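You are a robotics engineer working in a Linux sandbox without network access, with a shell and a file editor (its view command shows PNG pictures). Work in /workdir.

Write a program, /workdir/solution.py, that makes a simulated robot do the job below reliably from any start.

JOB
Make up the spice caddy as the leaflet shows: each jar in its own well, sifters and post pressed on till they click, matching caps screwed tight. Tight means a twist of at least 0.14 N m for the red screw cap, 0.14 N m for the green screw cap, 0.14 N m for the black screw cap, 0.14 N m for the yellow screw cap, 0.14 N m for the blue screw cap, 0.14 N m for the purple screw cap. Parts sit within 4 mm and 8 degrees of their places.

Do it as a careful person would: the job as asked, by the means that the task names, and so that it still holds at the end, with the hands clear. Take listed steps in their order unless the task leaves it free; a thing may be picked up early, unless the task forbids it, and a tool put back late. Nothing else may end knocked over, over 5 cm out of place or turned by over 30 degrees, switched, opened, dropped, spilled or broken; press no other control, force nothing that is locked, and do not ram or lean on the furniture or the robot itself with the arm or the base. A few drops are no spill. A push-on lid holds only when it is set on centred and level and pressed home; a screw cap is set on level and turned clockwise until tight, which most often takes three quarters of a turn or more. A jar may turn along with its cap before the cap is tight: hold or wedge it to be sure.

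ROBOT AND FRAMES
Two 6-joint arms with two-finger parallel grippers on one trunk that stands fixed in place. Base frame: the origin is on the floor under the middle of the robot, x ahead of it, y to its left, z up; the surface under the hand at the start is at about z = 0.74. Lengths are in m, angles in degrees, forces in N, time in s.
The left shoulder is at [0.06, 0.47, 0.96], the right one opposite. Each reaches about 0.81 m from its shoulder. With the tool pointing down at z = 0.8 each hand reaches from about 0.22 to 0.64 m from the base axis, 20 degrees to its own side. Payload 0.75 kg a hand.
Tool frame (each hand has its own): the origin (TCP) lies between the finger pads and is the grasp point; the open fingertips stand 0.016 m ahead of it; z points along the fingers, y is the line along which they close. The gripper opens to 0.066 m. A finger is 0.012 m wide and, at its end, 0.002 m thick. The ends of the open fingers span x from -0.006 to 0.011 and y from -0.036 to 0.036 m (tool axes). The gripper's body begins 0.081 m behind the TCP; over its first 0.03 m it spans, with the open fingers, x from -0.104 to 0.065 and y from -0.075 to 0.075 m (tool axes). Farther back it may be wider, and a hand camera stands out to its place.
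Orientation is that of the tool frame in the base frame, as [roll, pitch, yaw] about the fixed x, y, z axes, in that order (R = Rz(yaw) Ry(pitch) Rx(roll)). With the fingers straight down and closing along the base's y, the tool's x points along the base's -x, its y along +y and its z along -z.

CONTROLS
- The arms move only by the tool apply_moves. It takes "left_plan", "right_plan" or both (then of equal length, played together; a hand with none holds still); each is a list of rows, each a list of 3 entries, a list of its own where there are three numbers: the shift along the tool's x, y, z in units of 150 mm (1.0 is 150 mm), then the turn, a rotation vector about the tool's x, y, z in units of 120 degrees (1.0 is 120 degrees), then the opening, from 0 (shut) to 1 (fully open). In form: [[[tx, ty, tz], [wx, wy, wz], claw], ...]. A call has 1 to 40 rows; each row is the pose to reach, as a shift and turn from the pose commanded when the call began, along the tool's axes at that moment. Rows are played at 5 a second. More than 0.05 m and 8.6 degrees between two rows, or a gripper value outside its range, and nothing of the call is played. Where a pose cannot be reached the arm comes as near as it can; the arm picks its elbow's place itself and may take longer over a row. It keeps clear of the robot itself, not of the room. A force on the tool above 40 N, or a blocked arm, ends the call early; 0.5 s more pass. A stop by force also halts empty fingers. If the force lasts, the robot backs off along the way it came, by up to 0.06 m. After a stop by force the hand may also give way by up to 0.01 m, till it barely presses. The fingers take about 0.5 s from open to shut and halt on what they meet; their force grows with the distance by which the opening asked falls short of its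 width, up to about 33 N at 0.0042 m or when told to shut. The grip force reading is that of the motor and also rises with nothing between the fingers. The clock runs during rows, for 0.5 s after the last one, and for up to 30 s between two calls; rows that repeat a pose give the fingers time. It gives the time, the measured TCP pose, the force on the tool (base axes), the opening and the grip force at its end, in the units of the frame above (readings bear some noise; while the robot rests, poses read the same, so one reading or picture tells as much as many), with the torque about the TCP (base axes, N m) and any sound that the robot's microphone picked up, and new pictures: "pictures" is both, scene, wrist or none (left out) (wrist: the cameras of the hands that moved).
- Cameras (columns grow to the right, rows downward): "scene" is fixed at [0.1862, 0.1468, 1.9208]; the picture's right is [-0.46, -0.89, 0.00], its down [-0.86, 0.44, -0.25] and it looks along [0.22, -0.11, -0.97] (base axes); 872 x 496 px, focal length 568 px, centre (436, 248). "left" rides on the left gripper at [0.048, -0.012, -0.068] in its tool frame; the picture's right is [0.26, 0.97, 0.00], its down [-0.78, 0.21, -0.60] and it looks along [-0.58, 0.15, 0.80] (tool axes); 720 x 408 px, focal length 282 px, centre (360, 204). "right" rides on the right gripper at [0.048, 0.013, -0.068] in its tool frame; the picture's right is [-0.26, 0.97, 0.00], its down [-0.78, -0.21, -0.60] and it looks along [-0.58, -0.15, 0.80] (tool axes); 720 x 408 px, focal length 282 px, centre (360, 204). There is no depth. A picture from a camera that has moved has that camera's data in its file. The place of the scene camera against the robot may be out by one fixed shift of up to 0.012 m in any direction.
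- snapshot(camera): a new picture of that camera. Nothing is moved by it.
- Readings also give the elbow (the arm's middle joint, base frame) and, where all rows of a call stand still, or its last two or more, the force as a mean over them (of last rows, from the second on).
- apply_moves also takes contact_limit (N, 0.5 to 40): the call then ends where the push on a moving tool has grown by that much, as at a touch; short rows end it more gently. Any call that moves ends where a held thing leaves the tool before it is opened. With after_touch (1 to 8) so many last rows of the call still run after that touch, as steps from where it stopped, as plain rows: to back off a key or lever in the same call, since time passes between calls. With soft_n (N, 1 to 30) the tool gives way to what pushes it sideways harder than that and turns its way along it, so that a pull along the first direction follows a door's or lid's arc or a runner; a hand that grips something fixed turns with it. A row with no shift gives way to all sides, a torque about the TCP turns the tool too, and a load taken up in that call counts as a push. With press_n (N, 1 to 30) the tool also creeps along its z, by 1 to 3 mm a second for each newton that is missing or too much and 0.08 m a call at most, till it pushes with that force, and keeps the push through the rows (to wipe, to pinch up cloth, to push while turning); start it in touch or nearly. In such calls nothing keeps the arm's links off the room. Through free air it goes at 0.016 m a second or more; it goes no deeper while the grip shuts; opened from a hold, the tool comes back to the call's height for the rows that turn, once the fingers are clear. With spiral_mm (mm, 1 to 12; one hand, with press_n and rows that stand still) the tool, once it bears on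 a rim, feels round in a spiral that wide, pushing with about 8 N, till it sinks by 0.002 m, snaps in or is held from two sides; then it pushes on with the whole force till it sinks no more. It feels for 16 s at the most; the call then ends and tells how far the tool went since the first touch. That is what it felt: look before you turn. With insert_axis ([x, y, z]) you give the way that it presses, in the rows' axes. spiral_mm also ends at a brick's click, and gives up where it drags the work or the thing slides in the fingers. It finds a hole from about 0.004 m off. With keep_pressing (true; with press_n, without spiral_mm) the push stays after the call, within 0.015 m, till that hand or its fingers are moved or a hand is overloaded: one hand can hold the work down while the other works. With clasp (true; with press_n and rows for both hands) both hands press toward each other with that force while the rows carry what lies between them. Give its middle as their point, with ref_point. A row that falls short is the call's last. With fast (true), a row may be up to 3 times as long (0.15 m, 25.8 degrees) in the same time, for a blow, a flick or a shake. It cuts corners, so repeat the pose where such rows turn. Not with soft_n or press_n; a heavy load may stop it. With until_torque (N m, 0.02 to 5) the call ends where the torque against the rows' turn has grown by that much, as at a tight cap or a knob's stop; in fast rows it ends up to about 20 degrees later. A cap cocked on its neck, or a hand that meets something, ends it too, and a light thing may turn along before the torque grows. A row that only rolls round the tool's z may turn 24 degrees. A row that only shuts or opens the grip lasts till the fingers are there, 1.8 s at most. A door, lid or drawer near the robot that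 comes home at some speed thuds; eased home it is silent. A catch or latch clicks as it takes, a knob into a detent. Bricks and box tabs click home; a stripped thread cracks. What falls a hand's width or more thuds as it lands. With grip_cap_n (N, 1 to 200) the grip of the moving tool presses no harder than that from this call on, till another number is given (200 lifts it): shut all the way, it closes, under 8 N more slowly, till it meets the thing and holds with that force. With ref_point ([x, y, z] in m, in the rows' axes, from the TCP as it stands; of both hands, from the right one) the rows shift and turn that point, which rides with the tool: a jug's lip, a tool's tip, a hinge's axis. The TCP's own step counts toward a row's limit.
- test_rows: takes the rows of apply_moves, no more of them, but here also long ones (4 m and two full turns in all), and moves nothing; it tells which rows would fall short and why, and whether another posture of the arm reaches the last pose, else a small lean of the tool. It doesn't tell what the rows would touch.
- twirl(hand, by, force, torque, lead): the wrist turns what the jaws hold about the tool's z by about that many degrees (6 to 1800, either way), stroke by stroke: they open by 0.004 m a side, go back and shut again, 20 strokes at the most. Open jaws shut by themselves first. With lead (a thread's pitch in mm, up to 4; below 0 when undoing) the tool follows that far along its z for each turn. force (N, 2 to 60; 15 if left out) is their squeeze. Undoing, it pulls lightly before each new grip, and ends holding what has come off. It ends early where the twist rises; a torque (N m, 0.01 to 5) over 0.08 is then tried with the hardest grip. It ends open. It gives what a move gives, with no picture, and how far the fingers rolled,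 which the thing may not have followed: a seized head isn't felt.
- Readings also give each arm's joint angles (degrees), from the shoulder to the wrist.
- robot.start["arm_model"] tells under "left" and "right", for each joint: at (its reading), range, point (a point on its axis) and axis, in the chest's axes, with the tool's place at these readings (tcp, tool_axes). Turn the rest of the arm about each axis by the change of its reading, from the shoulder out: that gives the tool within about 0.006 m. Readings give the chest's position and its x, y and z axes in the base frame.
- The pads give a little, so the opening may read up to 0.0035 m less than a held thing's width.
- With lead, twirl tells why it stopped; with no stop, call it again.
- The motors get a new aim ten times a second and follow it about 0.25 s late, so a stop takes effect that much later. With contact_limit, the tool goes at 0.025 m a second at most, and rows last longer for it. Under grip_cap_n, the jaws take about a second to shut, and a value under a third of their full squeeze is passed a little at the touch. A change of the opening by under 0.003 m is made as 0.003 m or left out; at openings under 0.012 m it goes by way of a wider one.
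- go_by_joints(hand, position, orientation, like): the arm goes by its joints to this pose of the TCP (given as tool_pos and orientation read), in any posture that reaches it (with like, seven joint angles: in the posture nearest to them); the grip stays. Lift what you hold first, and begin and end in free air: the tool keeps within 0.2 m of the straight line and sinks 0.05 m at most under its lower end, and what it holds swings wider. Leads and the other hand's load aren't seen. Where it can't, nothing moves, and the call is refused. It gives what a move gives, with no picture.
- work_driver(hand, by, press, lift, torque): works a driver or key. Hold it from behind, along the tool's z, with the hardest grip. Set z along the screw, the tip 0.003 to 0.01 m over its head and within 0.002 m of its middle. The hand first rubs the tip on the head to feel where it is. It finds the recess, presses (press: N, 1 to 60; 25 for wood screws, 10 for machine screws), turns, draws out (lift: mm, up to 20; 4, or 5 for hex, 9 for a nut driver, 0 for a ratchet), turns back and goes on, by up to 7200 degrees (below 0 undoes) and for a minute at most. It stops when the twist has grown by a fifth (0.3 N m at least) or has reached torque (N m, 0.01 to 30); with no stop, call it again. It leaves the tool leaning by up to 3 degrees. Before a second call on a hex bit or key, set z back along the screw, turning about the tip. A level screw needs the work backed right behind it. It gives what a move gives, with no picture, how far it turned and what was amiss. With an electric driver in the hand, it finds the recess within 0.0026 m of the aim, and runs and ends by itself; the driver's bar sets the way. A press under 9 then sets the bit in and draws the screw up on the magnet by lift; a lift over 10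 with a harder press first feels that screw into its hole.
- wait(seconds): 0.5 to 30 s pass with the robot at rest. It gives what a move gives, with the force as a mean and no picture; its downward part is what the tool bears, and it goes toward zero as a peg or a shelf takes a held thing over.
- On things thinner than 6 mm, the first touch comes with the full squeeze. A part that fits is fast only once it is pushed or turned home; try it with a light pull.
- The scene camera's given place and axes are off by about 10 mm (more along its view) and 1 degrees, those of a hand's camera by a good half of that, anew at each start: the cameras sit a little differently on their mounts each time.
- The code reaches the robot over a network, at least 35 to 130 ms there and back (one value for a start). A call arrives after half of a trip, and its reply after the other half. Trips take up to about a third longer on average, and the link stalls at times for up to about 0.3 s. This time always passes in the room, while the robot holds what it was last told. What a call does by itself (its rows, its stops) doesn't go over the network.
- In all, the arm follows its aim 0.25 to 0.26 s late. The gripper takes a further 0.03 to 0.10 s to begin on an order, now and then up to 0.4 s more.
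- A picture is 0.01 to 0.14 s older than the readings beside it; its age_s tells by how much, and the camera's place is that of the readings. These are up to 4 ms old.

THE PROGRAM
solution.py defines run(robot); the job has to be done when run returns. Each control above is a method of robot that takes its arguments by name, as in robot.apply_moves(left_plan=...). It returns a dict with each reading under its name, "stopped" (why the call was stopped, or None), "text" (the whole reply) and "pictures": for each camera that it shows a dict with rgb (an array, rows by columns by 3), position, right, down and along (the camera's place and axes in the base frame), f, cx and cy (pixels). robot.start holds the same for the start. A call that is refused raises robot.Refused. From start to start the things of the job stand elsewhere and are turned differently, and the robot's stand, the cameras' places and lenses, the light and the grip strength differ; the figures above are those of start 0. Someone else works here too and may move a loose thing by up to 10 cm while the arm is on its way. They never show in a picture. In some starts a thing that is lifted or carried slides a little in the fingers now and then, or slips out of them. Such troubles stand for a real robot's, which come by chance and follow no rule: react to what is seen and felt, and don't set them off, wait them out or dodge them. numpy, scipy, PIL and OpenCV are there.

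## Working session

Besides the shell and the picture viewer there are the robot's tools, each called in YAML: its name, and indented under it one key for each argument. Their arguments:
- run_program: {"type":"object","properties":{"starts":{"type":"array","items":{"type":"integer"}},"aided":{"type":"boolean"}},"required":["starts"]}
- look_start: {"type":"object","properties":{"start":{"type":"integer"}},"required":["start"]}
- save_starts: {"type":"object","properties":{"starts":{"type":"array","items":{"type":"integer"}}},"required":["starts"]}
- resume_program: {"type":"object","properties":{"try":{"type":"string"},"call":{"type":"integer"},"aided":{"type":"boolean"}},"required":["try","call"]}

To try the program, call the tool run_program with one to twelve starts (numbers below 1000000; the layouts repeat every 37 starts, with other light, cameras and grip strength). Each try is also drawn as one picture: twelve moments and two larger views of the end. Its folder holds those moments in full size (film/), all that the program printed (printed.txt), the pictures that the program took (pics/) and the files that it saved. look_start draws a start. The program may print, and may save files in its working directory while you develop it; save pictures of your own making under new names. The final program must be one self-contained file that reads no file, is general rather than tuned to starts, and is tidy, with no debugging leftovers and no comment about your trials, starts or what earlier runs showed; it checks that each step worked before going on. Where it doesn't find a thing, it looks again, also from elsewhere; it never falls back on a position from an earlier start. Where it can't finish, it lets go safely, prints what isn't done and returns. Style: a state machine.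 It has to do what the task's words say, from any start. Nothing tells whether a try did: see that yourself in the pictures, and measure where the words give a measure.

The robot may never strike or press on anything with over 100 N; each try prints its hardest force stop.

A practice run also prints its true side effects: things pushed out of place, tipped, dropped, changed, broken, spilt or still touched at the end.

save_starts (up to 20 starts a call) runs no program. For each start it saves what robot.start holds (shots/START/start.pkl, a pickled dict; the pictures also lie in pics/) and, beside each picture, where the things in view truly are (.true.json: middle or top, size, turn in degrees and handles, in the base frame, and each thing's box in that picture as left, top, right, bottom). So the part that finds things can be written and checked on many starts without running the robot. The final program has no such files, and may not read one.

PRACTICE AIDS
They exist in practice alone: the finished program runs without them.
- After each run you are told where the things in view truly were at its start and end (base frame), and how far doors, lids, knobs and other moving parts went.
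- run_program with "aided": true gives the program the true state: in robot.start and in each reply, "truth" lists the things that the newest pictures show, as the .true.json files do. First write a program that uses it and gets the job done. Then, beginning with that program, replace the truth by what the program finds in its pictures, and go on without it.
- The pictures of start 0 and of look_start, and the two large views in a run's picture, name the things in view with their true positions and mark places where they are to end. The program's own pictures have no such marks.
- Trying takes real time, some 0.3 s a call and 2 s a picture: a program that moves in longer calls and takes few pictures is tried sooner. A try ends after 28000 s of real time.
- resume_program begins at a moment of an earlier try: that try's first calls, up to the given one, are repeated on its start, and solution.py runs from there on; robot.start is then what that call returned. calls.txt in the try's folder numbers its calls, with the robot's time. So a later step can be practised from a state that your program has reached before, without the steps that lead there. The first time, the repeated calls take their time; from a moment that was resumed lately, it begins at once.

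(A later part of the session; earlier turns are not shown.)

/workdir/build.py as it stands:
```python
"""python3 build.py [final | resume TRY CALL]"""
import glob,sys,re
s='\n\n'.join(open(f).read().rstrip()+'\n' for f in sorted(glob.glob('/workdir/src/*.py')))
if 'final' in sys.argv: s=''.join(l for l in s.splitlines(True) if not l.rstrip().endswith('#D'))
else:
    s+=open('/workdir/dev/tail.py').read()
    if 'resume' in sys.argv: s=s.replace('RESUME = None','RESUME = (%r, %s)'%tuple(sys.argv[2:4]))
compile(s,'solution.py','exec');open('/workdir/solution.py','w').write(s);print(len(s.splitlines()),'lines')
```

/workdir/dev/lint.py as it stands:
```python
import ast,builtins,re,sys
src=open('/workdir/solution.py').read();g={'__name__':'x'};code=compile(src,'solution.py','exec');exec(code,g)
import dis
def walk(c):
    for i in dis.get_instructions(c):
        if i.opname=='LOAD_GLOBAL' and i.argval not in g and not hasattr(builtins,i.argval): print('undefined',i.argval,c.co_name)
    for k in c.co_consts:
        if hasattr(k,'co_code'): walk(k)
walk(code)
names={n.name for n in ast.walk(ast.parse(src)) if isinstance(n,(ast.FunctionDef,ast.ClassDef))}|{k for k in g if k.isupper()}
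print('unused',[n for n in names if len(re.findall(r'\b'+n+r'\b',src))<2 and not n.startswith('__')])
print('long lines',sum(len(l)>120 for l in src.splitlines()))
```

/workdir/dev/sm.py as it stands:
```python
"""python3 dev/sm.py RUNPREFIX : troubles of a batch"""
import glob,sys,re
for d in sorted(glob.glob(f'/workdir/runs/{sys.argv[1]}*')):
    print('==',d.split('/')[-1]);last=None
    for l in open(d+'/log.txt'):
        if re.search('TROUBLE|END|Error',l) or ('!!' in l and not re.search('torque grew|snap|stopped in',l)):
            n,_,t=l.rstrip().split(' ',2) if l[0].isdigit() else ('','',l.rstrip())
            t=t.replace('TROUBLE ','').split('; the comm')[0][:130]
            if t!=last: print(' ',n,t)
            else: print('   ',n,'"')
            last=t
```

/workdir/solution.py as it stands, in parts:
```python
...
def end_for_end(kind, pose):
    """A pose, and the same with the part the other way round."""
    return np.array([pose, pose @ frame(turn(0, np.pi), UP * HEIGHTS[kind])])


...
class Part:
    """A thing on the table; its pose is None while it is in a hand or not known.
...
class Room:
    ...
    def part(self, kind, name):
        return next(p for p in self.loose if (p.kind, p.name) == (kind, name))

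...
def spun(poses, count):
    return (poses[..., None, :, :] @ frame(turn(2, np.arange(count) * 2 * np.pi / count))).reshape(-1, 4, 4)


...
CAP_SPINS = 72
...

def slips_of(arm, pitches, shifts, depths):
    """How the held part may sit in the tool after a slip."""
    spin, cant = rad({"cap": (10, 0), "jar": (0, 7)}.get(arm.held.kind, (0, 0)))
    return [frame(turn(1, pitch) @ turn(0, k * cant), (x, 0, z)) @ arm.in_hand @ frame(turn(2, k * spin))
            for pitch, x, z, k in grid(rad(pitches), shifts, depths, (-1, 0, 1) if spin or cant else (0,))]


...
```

```bash
cd /workdir; for d in runs/041_*; do echo == $d; awk '/STATE deliver post/{f=1} f' $d/log.txt | cut -c1-190 | tail -42; done | head -130
```

```text
== runs/041_start403
1501 2033   creep 29.8/1.1 12.2/1.2 5.4/1.0 1.6/0.6 0.1/0.4 [0. 0. 2.]
1502 2034  grip 0.0302
1503 2035 STATE deliver post left
1504 2036  hold post p0.0/0.0 o0.80/103 w1 [0.4273 0.4641 0.8494] t1.0 #268 slid [ 0.2 -1.  -0.  -0.4 -0.4 -2.2] 0.0302
1504 2036 STATE insert post left
1508 2045  update caddy p2.5/2.5 o0.00/0 w2 [0.4195 0.1543 0.7587] t0.3 err[0 0 0] tt0 #270 moved [-0.2  0.4 -0.3]
1510 2048  update caddy p3.0/3.5 o0.00/0 w3 [0.4196 0.1543 0.7586] t0.4 err[0 0 0] tt0 #271 moved [ 0.1 -0.  -0.1]
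1512 2053  update caddy p4.0/4.5 o0.00/0 w4 [0.4193 0.1544 0.7585] t0.1 err[0 0 0] tt0 #272 moved [-0.4  0.2 -0.1]
1514 2057  hold post p0.0/0.0 o0.68/102 w1 [0.4218 0.1534 0.9629] t1.1 #273 slid [-0.3 -0.9 -0.1 -0.4 -0.4 -0.3] 0.0302
1516 2062  hold post p0.0/0.0 o0.79/102 w1 [0.4817 0.4601 0.8602] t1.2 #279 slid [-0.2 -0.9 -0.  -0.5 -0.2 -0.1] 0.0302
1517 2065 HACK miss
1521 2068   creep 9.6/4.1 6.2/3.1 3.9/2.4 2.6/1.1 [-4.  4. -1.]
1528 2075   creep 53.3/1.6 32.4/0.6 12.3/1.1 8.0/0.2 4.6/0.8 2.1/0.7 1.7/0.6 [ 0. -1.  3.]
1531 2078   creep 5.7/0.8 1.3/0.3 -2.1/0.5 [ 2. -2.  1.]
1537 2082   creep 5.1/0.9 2.9/2.1 1.4/1.9 1.4/1.9 1.3/1.2 1.3/0.6 [-3.  3.  8.]
1537 2082 STATE press_home post left
1538 2083   press 9 [ 1.7 -2.4 15. ] 0.9089 
1539 2084   press 15 [-1.3  0.8 18.5] 0.9086 
1540 2085   press 20 [ 5.2 -4.6 26.5] 0.9084 
1541 2086   press 25 [ 1.1 -1.5 24.7] 0.9061 
1543 2090 TROUBLE post the post did not click 
1543 2090 STATE recover post left
1545 2092 STATE deliver post left
1546 2092  hold post p0.0/0.0 o0.51/104 w1 [0.4255 0.1278 0.986 ] t0.4 #280 slid [-0.7  0.3 -0.3 -2.8  0.5  3.7] 0.0302
1548 2097  hold post p0.0/0.0 o0.82/103 w1 [0.3809 0.3966 0.8723] t1.3 #286 slid [-0.6 -0.4 -0.  -0.  -0.  -3.5] 0.0302
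1549 2100 STATE insert post left
1553 2106  update caddy p2.5/4.5 o0.00/0 w2 [0.4192 0.1545 0.7586] t0.3 err[0 0 0] tt0 #287 moved [-0.2  0.2  0.1]
1555 2108  update caddy p3.5/5.5 o0.00/0 w3 [0.4192 0.1547 0.7586] t0.3 err[0 1 0] tt0 #288 moved [0.1 0.2 0. ]
1557 2113  update caddy p4.0/6.0 o0.00/0 w4 [0.4194 0.1547 0.7596] t0.5 err[0 1 1] tt0 #289 moved [0.4 0.  1. ]
1559 2116  hold post p0.0/0.0 o0.58/103 w1 [0.4211 0.1559 0.9652] t0.7 #290 slid [-0.1 -0.3 -0.   0.4 -0.5 -0.4] 0.0302
1562 2120   creep 11.2/2.1 5.3/2.4 4.0/0.8 [ 6. -4.  2.]
1569 2126   creep 55.3/0.5 33.8/1.2 18.3/0.3 8.9/0.7 5.4/1.9 2.5/1.4 0.1/1.0 [-4.  4. -0.]
1572 2128   creep 3.6/1.1 2.3/0.9 0.4/0.9 [ 1. -1.  2.]
1577 2132   creep 10.5/0.7 3.9/0.5 1.9/0.6 1.6/0.6 1.5/0.7 [ 0.  1. 12.]
1577 2132 STATE press_home post left
1578 2133   press 9 [-1.   1.  14.7] 0.9064 
1579 2134    !! snap None
1579 2134   press 15 [ 0.7  0.4 20.4] 0.9053 snap
1579 2134 STATE release post left
1583 2138 STATE check post left
1583 2138 STATE choose post left
1584 2142 END real 1872 cpu 180 rss 349
== runs/041_start424
1449 2001  update post p0.0/0.0 o0.84/239 w2 [0.4785 0.3611 0.8221] t0.2 #264 moved [1.1 0.3 0.3]
1450 2002 STATE take post left
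1455 2007   creep 29.3/1.0 12.5/0.1 5.8/0.9 0.8/1.8 0.0/0.8 [-2.  0.  1.]
1456 2008  grip 0.0304
1457 2010 STATE deliver post left
1458 2010  hold post p0.0/0.0 o0.77/105 w1 [0.4801 0.3609 0.8494] t1.2 #265 slid [-1.  -0.9 -0.4  1.1 -0.6 -1.2] 0.0304
1458 2010 STATE insert post left
1462 2021  update caddy p1.5/2.5 o0.00/0 w1 [0.4066 0.1344 0.7582] t0.2 err[2 0 0] tt0 #267 moved [-0.3  0.5 -0. ]
1464 2026  update caddy p3.5/4.5 o0.00/0 w2 [0.4068 0.1342 0.7582] t0.3 err[2 0 0] tt0 #268 moved [ 0.3 -0.3 -0.1]
1466 2031  update caddy p5.5/6.5 o0.00/0 w3 [0.4066 0.1344 0.7584] t0.0 err[2 0 0] tt0 #269 moved [-0.2  0.3  0.2]
1468 2035  hold post p0.0/0.0 o0.64/105 w1 [0.4063 0.1342 0.9603] t0.7 #270 slid [ 0.   0.2  0.  -0.3  0.1  0.4] 0.0304
1470 2040  hold post p0.0/0.0 o0.80/105 w1 [0.3955 0.3595 0.8623] t0.8 #275 slid [ 0.   0.1  0.  -0.1  0.   0.1] 0.0304
1471 2043 HACK miss
1473 2045   creep 7.0/1.9 1.6/1.5 [-6.  8. -4.]
1478 2050   creep 49.5/0.8 28.1/1.7 18.5/1.0 5.7/0.9 0.9/0.7 [ 4. -5.  1.]
1480 2052   creep 3.0/0.7 0.7/0.5 [ 3. -2.  1.]
1485 2056   creep 11.3/0.5 3.7/1.4 3.1/1.1 3.0/1.3 3.0/1.2 [ 0.  2. 11.]
1485 2056 STATE press_home post left
1486 2057   press 9 [-2.4  3.  11.6] 0.9117 
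1487 2057   press 15 [ 1.6 -2.  18.8] 0.9116 
1488 2058   press 20 [ 1.5 -0.4 21.7] 0.911 
1489 2059   press 25 [ 3.1 -3.1 27.6] 0.91 
1491 2063 TROUBLE post the post did not click 
1491 2063 STATE recover post left
1493 2065 STATE deliver post left
1494 2066  hold post p0.0/0.0 o0.62/102 w1 [0.4081 0.1066 0.994 ] t0.8 #277 slid [ 0.5 -0.8  0.2 -0.1  0.4 -0.9] 0.0303
1496 2071  hold post p0.0/0.0 o0.77/104 w1 [0.3942 0.3583 0.8613] t0.1 #283 slid [ 0.  -0.8 -0.  -0.5 -0.  -0.2] 0.0303
1497 2074 STATE insert post left
1501 2084  update caddy p4.9/5.0 o0.00/0 w2 [0.4067 0.1344 0.7581] t0.2 err[2 0 0] tt0 #284 moved [-0.   0.  -0.2]
1503 2088  hold post p0.0/0.0 o0.61/105 w1 [0.4081 0.1345 0.9621] t0.1 #285 slid [-0.2  0.  -0.  -0.1 -0.   0.1] 0.0303
1505 2090   creep 8.3/0.8 2.7/0.9 [ 6. -6.  1.]
1512 2097   creep 52.8/1.0 34.0/1.1 18.1/1.5 7.9/1.0 3.0/0.6 0.8/1.4 -1.1/0.9 [ 1. -2.  1.]
1514 2099   creep 2.2/0.7 -0.3/0.7 [-2.  2.  1.]
1520 2103   creep 9.5/1.1 4.2/1.1 3.0/0.3 3.0/0.4 2.9/0.5 2.5/0.6 [-3.  4. 12.]
1520 2103 STATE press_home post left
1521 2104   press 9 [-2.2  0.9 12.7] 0.9109 
1522 2105    !! snap None
1522 2105   press 15 [-2.3  1.  17.2] 0.9098 snap
1522 2105 STATE release post left
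1526 2110 STATE check post left
1526 2110 STATE choose post left
1527 2112 END real 1812 cpu 158 rss 212
== runs/041_start428
1519 2079   creep 26.1/0.4 10.7/0.8 4.1/0.7 0.3/0.3 [ 1. -0.  2.]
1520 2081  grip 0.0301
1521 2082 STATE deliver post left
1522 2083  hold post p0.0/0.0 o0.77/106 w1 [0.4853 0.5385 0.8471] t0.3 #275 slid [ 0.1 -0.4 -0.1  0.9 -0.3 -0.7] 0.0301
1522 2083 STATE insert post left
1527 2094  update caddy p3.5/3.5 o0.00/0 w2 [0.4424 0.1688 0.7592] t0.3 err[-4  4  1] tt0 #276 moved [-0.4 -0.2  0. ]
1529 2099  update caddy p6.4/6.5 o0.00/0 w3 [0.4426 0.169  0.7588] t0.1 err[-3  4  0] tt0 #277 moved [ 0.2  0.1 -0.4]
1531 2102  hold post p0.0/0.0 o0.59/106 w1 [0.4415 0.1697 0.9657] t0.6 #278 slid [-0.5 -0.1 -0.1  0.3 -0.2 -0.3] 0.0301
1533 2107  hold post p0.0/0.0 o0.80/105 w1 [0.3979 0.538  0.8593] t1.0 #284 slid [-0.1 -0.1 -0.   0.1 -0.1 -0. ] 0.0301
1534 2110 HACK miss
1537 2113   creep 11.8/3.8 6.2/2.6 3.7/1.4 [-5.  4. -2.]
1542 2118   creep 52.8/1.5 34.1/1.0 14.1/1.9 5.7/1.8 1.6/0.8 [ 8. -7.  1.]
1545 2121   creep 5.8/0.8 1.2/0.4 0.8/1.0 [ 8. -6.  1.]
1548 2123   creep 10.3/2.0 4.4/0.8 0.6/2.2 [-6.  5. -1.]
1548 2123 STATE press_home post left
1549 2124   press 9 [ 3.2 -3.  15. ] 0.9098 
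1550 2125   press 15 [ 3.  -2.8 18.5] 0.9095 
1551 2126   press 20 [ 6.9 -4.4 21.5] 0.9075 
1552 2126   press 25 [ 5.8 -4.2 23.4] 0.9047 
1554 2131 TROUBLE post the post did not click 
1554 2131 STATE recover post left
1556 2133 STATE deliver post left
1557 2133  hold post p0.0/0.0 o0.62/107 w1 [0.4408 0.1458 1.001 ] t1.4 #289 slid [-0.5 -0.5 -0.1 -0.1 -0.2 -5.8] 0.0304
1559 2139  hold post p0.0/0.0 o0.71/108 w1 [0.4019 0.5367 0.8575] t1.7 #291 slid [-0.1  0.6 -0.1 -2.5  0.7 -0.6] 0.0304
1560 2142 STATE insert post left
1564 2152  update caddy p3.0/3.0 o0.00/0 w2 [0.4427 0.1689 0.7585] t0.2 err[-3  4  0] tt0 #292 moved [ 0.  -0.2 -0.3]
1566 2158  update caddy p4.9/5.0 o0.00/0 w3 [0.4426 0.1688 0.7582] t0.3 err[-3  4  0] tt0 #293 moved [ 0.  -0.1 -0.3]
1568 2161  hold post p0.0/0.0 o0.56/108 w1 [0.4408 0.1753 0.9647] t0.1 #295 slid [-0.5 -0.6 -0.3  2.4 -0.6 -5.1] 0.0304
1570 2167  hold post p0.0/0.0 o0.78/107 w1 [0.4016 0.5361 0.8598] t1.2 #300 slid [-0.2 -0.5 -0.2  1.9 -0.7 -4.5] 0.0304
1573 2172  hold post p0.0/0.0 o0.71/107 w1 [0.4439 0.1707 0.9638] t0.3 #302 slid [ 0.4 -0.2 -0.1  0.6 -0.3 -0.8] 0.0304
1576 2175   creep 12.0/3.3 7.6/0.6 3.4/0.9 [ 3. -1.  3.]
1582 2181   creep 53.5/0.7 34.6/0.9 17.8/2.1 9.3/0.3 3.7/0.7 1.6/0.6 [1. 0. 2.]
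1585 2184   creep 5.1/0.6 4.7/0.5 -0.2/0.5 [ 1. -1.  4.]
1588 2187   creep 7.7/0.7 2.1/1.2 0.5/1.3 [-2.  1.  3.]
1588 2187 STATE press_home post left
1589 2188   press 9 [ 1.1 -2.3 12.8] 0.9008 
1590 2189    !! snap None
1590 2189   press 15 [ 1.7  0.1 16.3] 0.8973 snap
1590 2189 STATE release post left
1594 2193 STATE check post left
1594 2193 STATE choose post left
1595 2197 END real 1864 cpu 171 rss 212
== runs/041_start430
```

```bash
cd /workdir; python3 dev/sm.py 041 2>&1 | cut -c1-220 | head -50; grep -B14 -A6 "did not close" runs/041_start424/log.txt | cut -c1-220 | head -60
```

```text
== 041_start403
  1543 post the post did not click
  1584 END real 1872 cpu 180 rss 349
== 041_start424
  453 paprika sifter the fingers did not close on the paprika sifter
  470 paprika sifter the paprika sifter is not where it was
  1491 post the post did not click
  1527 END real 1812 cpu 158 rss 212
== 041_start428
  383 pepper jar the pepper jar is not where it was
  1554 post the post did not click
  1595 END real 1864 cpu 171 rss 212
== 041_start430
  829 paprika cap the paprika cap is not where it was
  1515 post the post did not click
  1552 END real 1955 cpu 195 rss 215
433 667   creep 14.4/0.9 6.8/0.8 3.0/0.1 1.5/0.3 1.3/1.3 1.3/1.3 [-2.  1. 12.]
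433 667 STATE release paprika jar left
437 672 STATE check paprika jar left
441 679  update paprika jar p1.0/1.0 o0.72/66 w1 [0.3592 0.2123 0.8021] t0.9 err[1 0 0] tt0 #75 moved [-0.8  1.4  0.3]
443 682  update paprika jar p2.0/2.0 o0.79/104 w3 [0.3594 0.2122 0.8021] t0.7 err[1 0 0] tt0 #76 moved [-0.8  1.1  0.2]
443 682  check paprika jar [0.3 0.6 0.7] False
443 682 STATE choose paprika jar left
443 682 STATE plan paprika sifter left
443 682 plans paprika sifter [(1.1, 'left', 20, True)]
443 682 STATE approach paprika sifter left
447 690  update paprika sifter p2.0/2.0 o0.88/75 w2 [ 0.336  -0.0994  0.7461] t0.2 err[3 1 0] tt0 #77 moved [-0.5 -0.1  0.8]
448 691 STATE take paprika sifter left
452 694   creep 17.3/1.2 5.3/0.5 1.3/1.4 0.8/0.7 [-3.  6.  3.]
453 695  grip 0.0
453 695 TROUBLE paprika sifter the fingers did not close on the paprika sifter 
453 695 STATE recover paprika sifter left
458 701 STATE choose paprika sifter left
458 701 STATE plan paprika sifter left
458 701 plans paprika sifter [(1.2, 'left', -20, True)]
458 701 STATE approach paprika sifter left
462 710  update paprika sifter p0.0/2.0 o0.00/0 w0 [ 0.3359 -0.0994  0.7461] t0.0 err[-82  31   0] tt0 #79 moved [ 0. -0.  0.]
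```

```bash
cd /workdir && python3 build.py final && python3 dev/lint.py; awk 'length>120{print FILENAME": "FNR": "length}' solution.py; grep -n "HACK\|_S\[\| D(\|open(\|pickle" solution.py; cp solution.py src_final_042.py; diff src_final_038.py solution.py; sed -n 1,22p solution.py
```

```text
2538 lines
unused []
long lines 1
solution.py: 2021: 121
846c846,850
< def credible(fit, outline=0.56):
---
> # The share of a part's outline that has to show when it is first found, and when it is found again.
> OUTLINE_SEEN, OUTLINE_SEEN_AGAIN = 0.56, 0.5
> 
> 
> def credible(fit, outline=OUTLINE_SEEN):
861c865
< def find_by_print(views, kind, name, others):
---
> def find_by_print(views, kind, name, others, outline):
874c878
<             if credible(fit) and min(apart, default=1) > 0.02:
---
>             if credible(fit, outline) and min(apart, default=1) > 0.02:
1255c1259
< SIGHT = 0.08
---
> SIGHT, EDGE_MARGIN = 0.08, 0.16
1427c1431,1434
<     """A clear path of joint readings to the goal's, no higher than it needs to be, or None."""
---
>     """A clear path of joint readings to the goal's, no higher than it needs to be, or None.
> 
>     Where it can, a held part is taken in from the table's front edge as it rises.
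>     """
1431,1433c1438,1441
<     def climb(pose, height):
<         top = arm.within_reach(shift(z=max(0, height - pose[2, 3])) @ pose)
<         return arm.joints_for(between(pose, top, 4)[1:])
---
>     def climb(pose, height, margin):
>         rise = max(0, height - pose[2, 3])
>         inward = np.clip(room.front + margin - pose[0, 3], 0, 1.5 * rise) if margin else 0
>         return arm.joints_for(between(pose, arm.within_reach(shift(inward, 0, rise) @ pose), 4)[1:])
1446,1449c1454,1457
<     best = (np.inf,)
<     heights = np.arange(max(poses[:, 2, 3].min(), lowest), 1.1, 0.03)
<     for tucked, height in itertools.product((False, True), np.r_[heights, 1.1]):
<         rise, fall = climb(poses[0], height), climb(poses[1], height)[::-1]
---
>     best, margins = (np.inf,), (EDGE_MARGIN, 0) if arm.held else (0,)
>     heights = np.r_[np.arange(max(poses[:, 2, 3].min(), lowest), 1.1, 0.03), 1.1]
>     for tucked, height, margin in itertools.product((False, True), heights, margins):
>         rise, fall = climb(poses[0], height, margin), climb(poses[1], height, margin)[::-1]
1743a1752
> CAP_SPINS = 72
1896,1897c1905,1907
<             others = [p for p in self.room.things() if p.kind != "leaflet"]
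<             fit = part.kind != "post" and find_by_print(self.views, part.kind, part.name, others)
---
>             others = [p for p in self.room.things() if p.kind != "leaflet" and (part.kind, p.kind) != ("cap", "sifter")]
>             outline = OUTLINE_SEEN if part.last_seen is None else OUTLINE_SEEN_AGAIN
>             fit = part.kind != "post" and find_by_print(self.views, part.kind, part.name, others, outline)
1918c1928
<             priors = spun(end_for_end(part.kind, fit.pose), 36 if part.kind == "cap" else 1)
---
>             priors = spun(end_for_end(part.kind, fit.pose), CAP_SPINS if part.kind == "cap" else 1)
1948c1958
<             fit = best_fit(views, part, spun(prior, 36 if part.kind == "cap" else 1), 20, spread)
---
>             fit = best_fit(views, part, spun(prior, CAP_SPINS if part.kind == "cap" else 1), 20, spread)
2011c2021
<             turned = best_fit([view], part, spun(by_outline.pose, 72 if part.kind == "cap" else 1), 3, HELD, axes)
---
>             turned = best_fit([view], part, spun(by_outline.pose, CAP_SPINS if part.kind == "cap" else 1), 3, HELD, axes)
2030c2040
< ASKEW = rad(9)
---
> ASKEW, POST_SHIFT = rad(9), 0.002
2191c2201
<         measured = self.scout.check_hold(arm)
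---
>         measured = self.measure_hold()
2238c2248,2249
<             self.recheck_hold()
---
>             if part.kind != "post":
>                 self.recheck_hold()
2241c2252
<         arm.glide(shift(z=HOVER[part.kind] - sink - 0.012) @ arm.pose, 0.012)
---
>         self.withdraw()
2245c2256,2262
<         self.press_till_click(self.arm.in_hand[:3, 3], PRESS_FORCES[:-1])
---
>         """A post that does not click may stand beside its pin, and would fall between the jars if let go of."""
>         arm, part = self.arm, self.part
>         self.press_till_click(arm.in_hand[:3, 3], PRESS_FORCES[:-1])
>         if part.kind == "post" and not arm.clicked and part.failures < 3:
>             arm.press(0)
>             self.withdraw()
>             raise Trouble(f"the {part} did not click")
2401a2419,2433
>     def measure_hold(self):
>         """The post hardly shows against the caddy's wood, so a slip seen there is measured over the bare table."""
>         arm, room, before, here = self.arm, self.room, self.arm.in_hand, self.arm.read
>         measured = self.scout.check_hold(arm)
>         doubtful = (self.part.kind == "post" and norm((arm.in_hand - before)[:3, 3]) > POST_SHIFT
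>                     and room.on_caddy(Part("post", pose=arm.pose @ before)))
>         bare = self.place_for_held(None, [room.caddy.pose]) if doubtful else None
>         if bare is not None:
>             above = arm.within_reach(shift(z=0.04) @ bare @ inv(arm.in_hand))
>             arm.in_hand = before
>             self.scout.travel(arm, arm.joints_for(above))
>             self.scout.check_hold(arm)
>             self.scout.travel(arm, here)
>         return measured
> 
2405c2437
<         self.scout.check_hold(self.arm)
---
>         self.measure_hold()
2409a2442,2447
> 
>     def withdraw(self):
>         """Raises the held part straight up from its seat."""
>         arm = self.arm
>         height = (arm.pose @ arm.in_hand - self.goal)[2, 3]
>         arm.glide(shift(z=HOVER[self.part.kind] - height) @ arm.pose, 0.012)
"""Makes up the spice caddy: six jars, six sifters, six caps and the post, in the leaflet's order.

The hand cameras find every part by its print or outline and calibrate the arms on the way.
The caddy is first slid to where the left hand can work on every well straight from above.
Parts that cannot be fitted as they lie are stood up, turned over or passed over the table.
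The state machine is the class Job at the end of the file.
"""
import itertools
from functools import lru_cache
from operator import attrgetter, itemgetter

import cv2
import numpy as np
from numpy.linalg import inv, norm

cv2.setNumThreads(1)
rad, deg, by_cost, by_support = np.radians, np.degrees, itemgetter(0), attrgetter("support")

TABLE = 0.74
TABLE_WIDTH = 1.204
PAD, PAD_HALF = 0.01, np.array([0.165, 0.115])
LEAFLET_HALF, LEAFLET_LEAN, LEAFLET_MARGIN = (0.15, 0.21), rad(34), 0.015
```

```bash
cd /workdir && python3 - <<'E'
from dev.ed import *
sub('g','CAP_SPINS = 72\n','')
sub('g','spun(end_for_end(part.kind, fit.pose), CAP_SPINS if part.kind == "cap" else 1)','spins_of(part, end_for_end(part.kind, fit.pose))')
sub('g','spun(prior, CAP_SPINS if part.kind == "cap" else 1)','spins_of(part, prior)')
sub('g','spun(by_outline.pose, CAP_SPINS if part.kind == "cap" else 1)','spins_of(part, by_outline.pose)')
sub('g','def slips_of(','''def spins_of(part, poses):
    """The poses to try for a part that may have spun: a cap's word matches only within a few degrees."""
    return spun(poses, 72 if part.kind == "cap" else 1)


def slips_of(''')
E
python3 build.py final && python3 dev/lint.py; grep -n "spins_of" solution.py; cp solution.py src_final_042.py; python3 -c "
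import solution as s, numpy as np
print(s.spins_of(s.Part('cap'),np.eye(4)).shape, s.spins_of(s.Part('sifter'),s.end_for_end('sifter',np.eye(4))).shape)"
```

```text
2542 lines
unused []
long lines 0
1803:def spins_of(part, poses):
1932:            priors = spins_of(part, end_for_end(part.kind, fit.pose))
1962:            fit = best_fit(views, part, spins_of(part, prior), 20, spread)
2025:            turned = best_fit([view], part, spins_of(part, by_outline.pose), 3, HELD, axes)
(72, 4, 4) (2, 4, 4)
```

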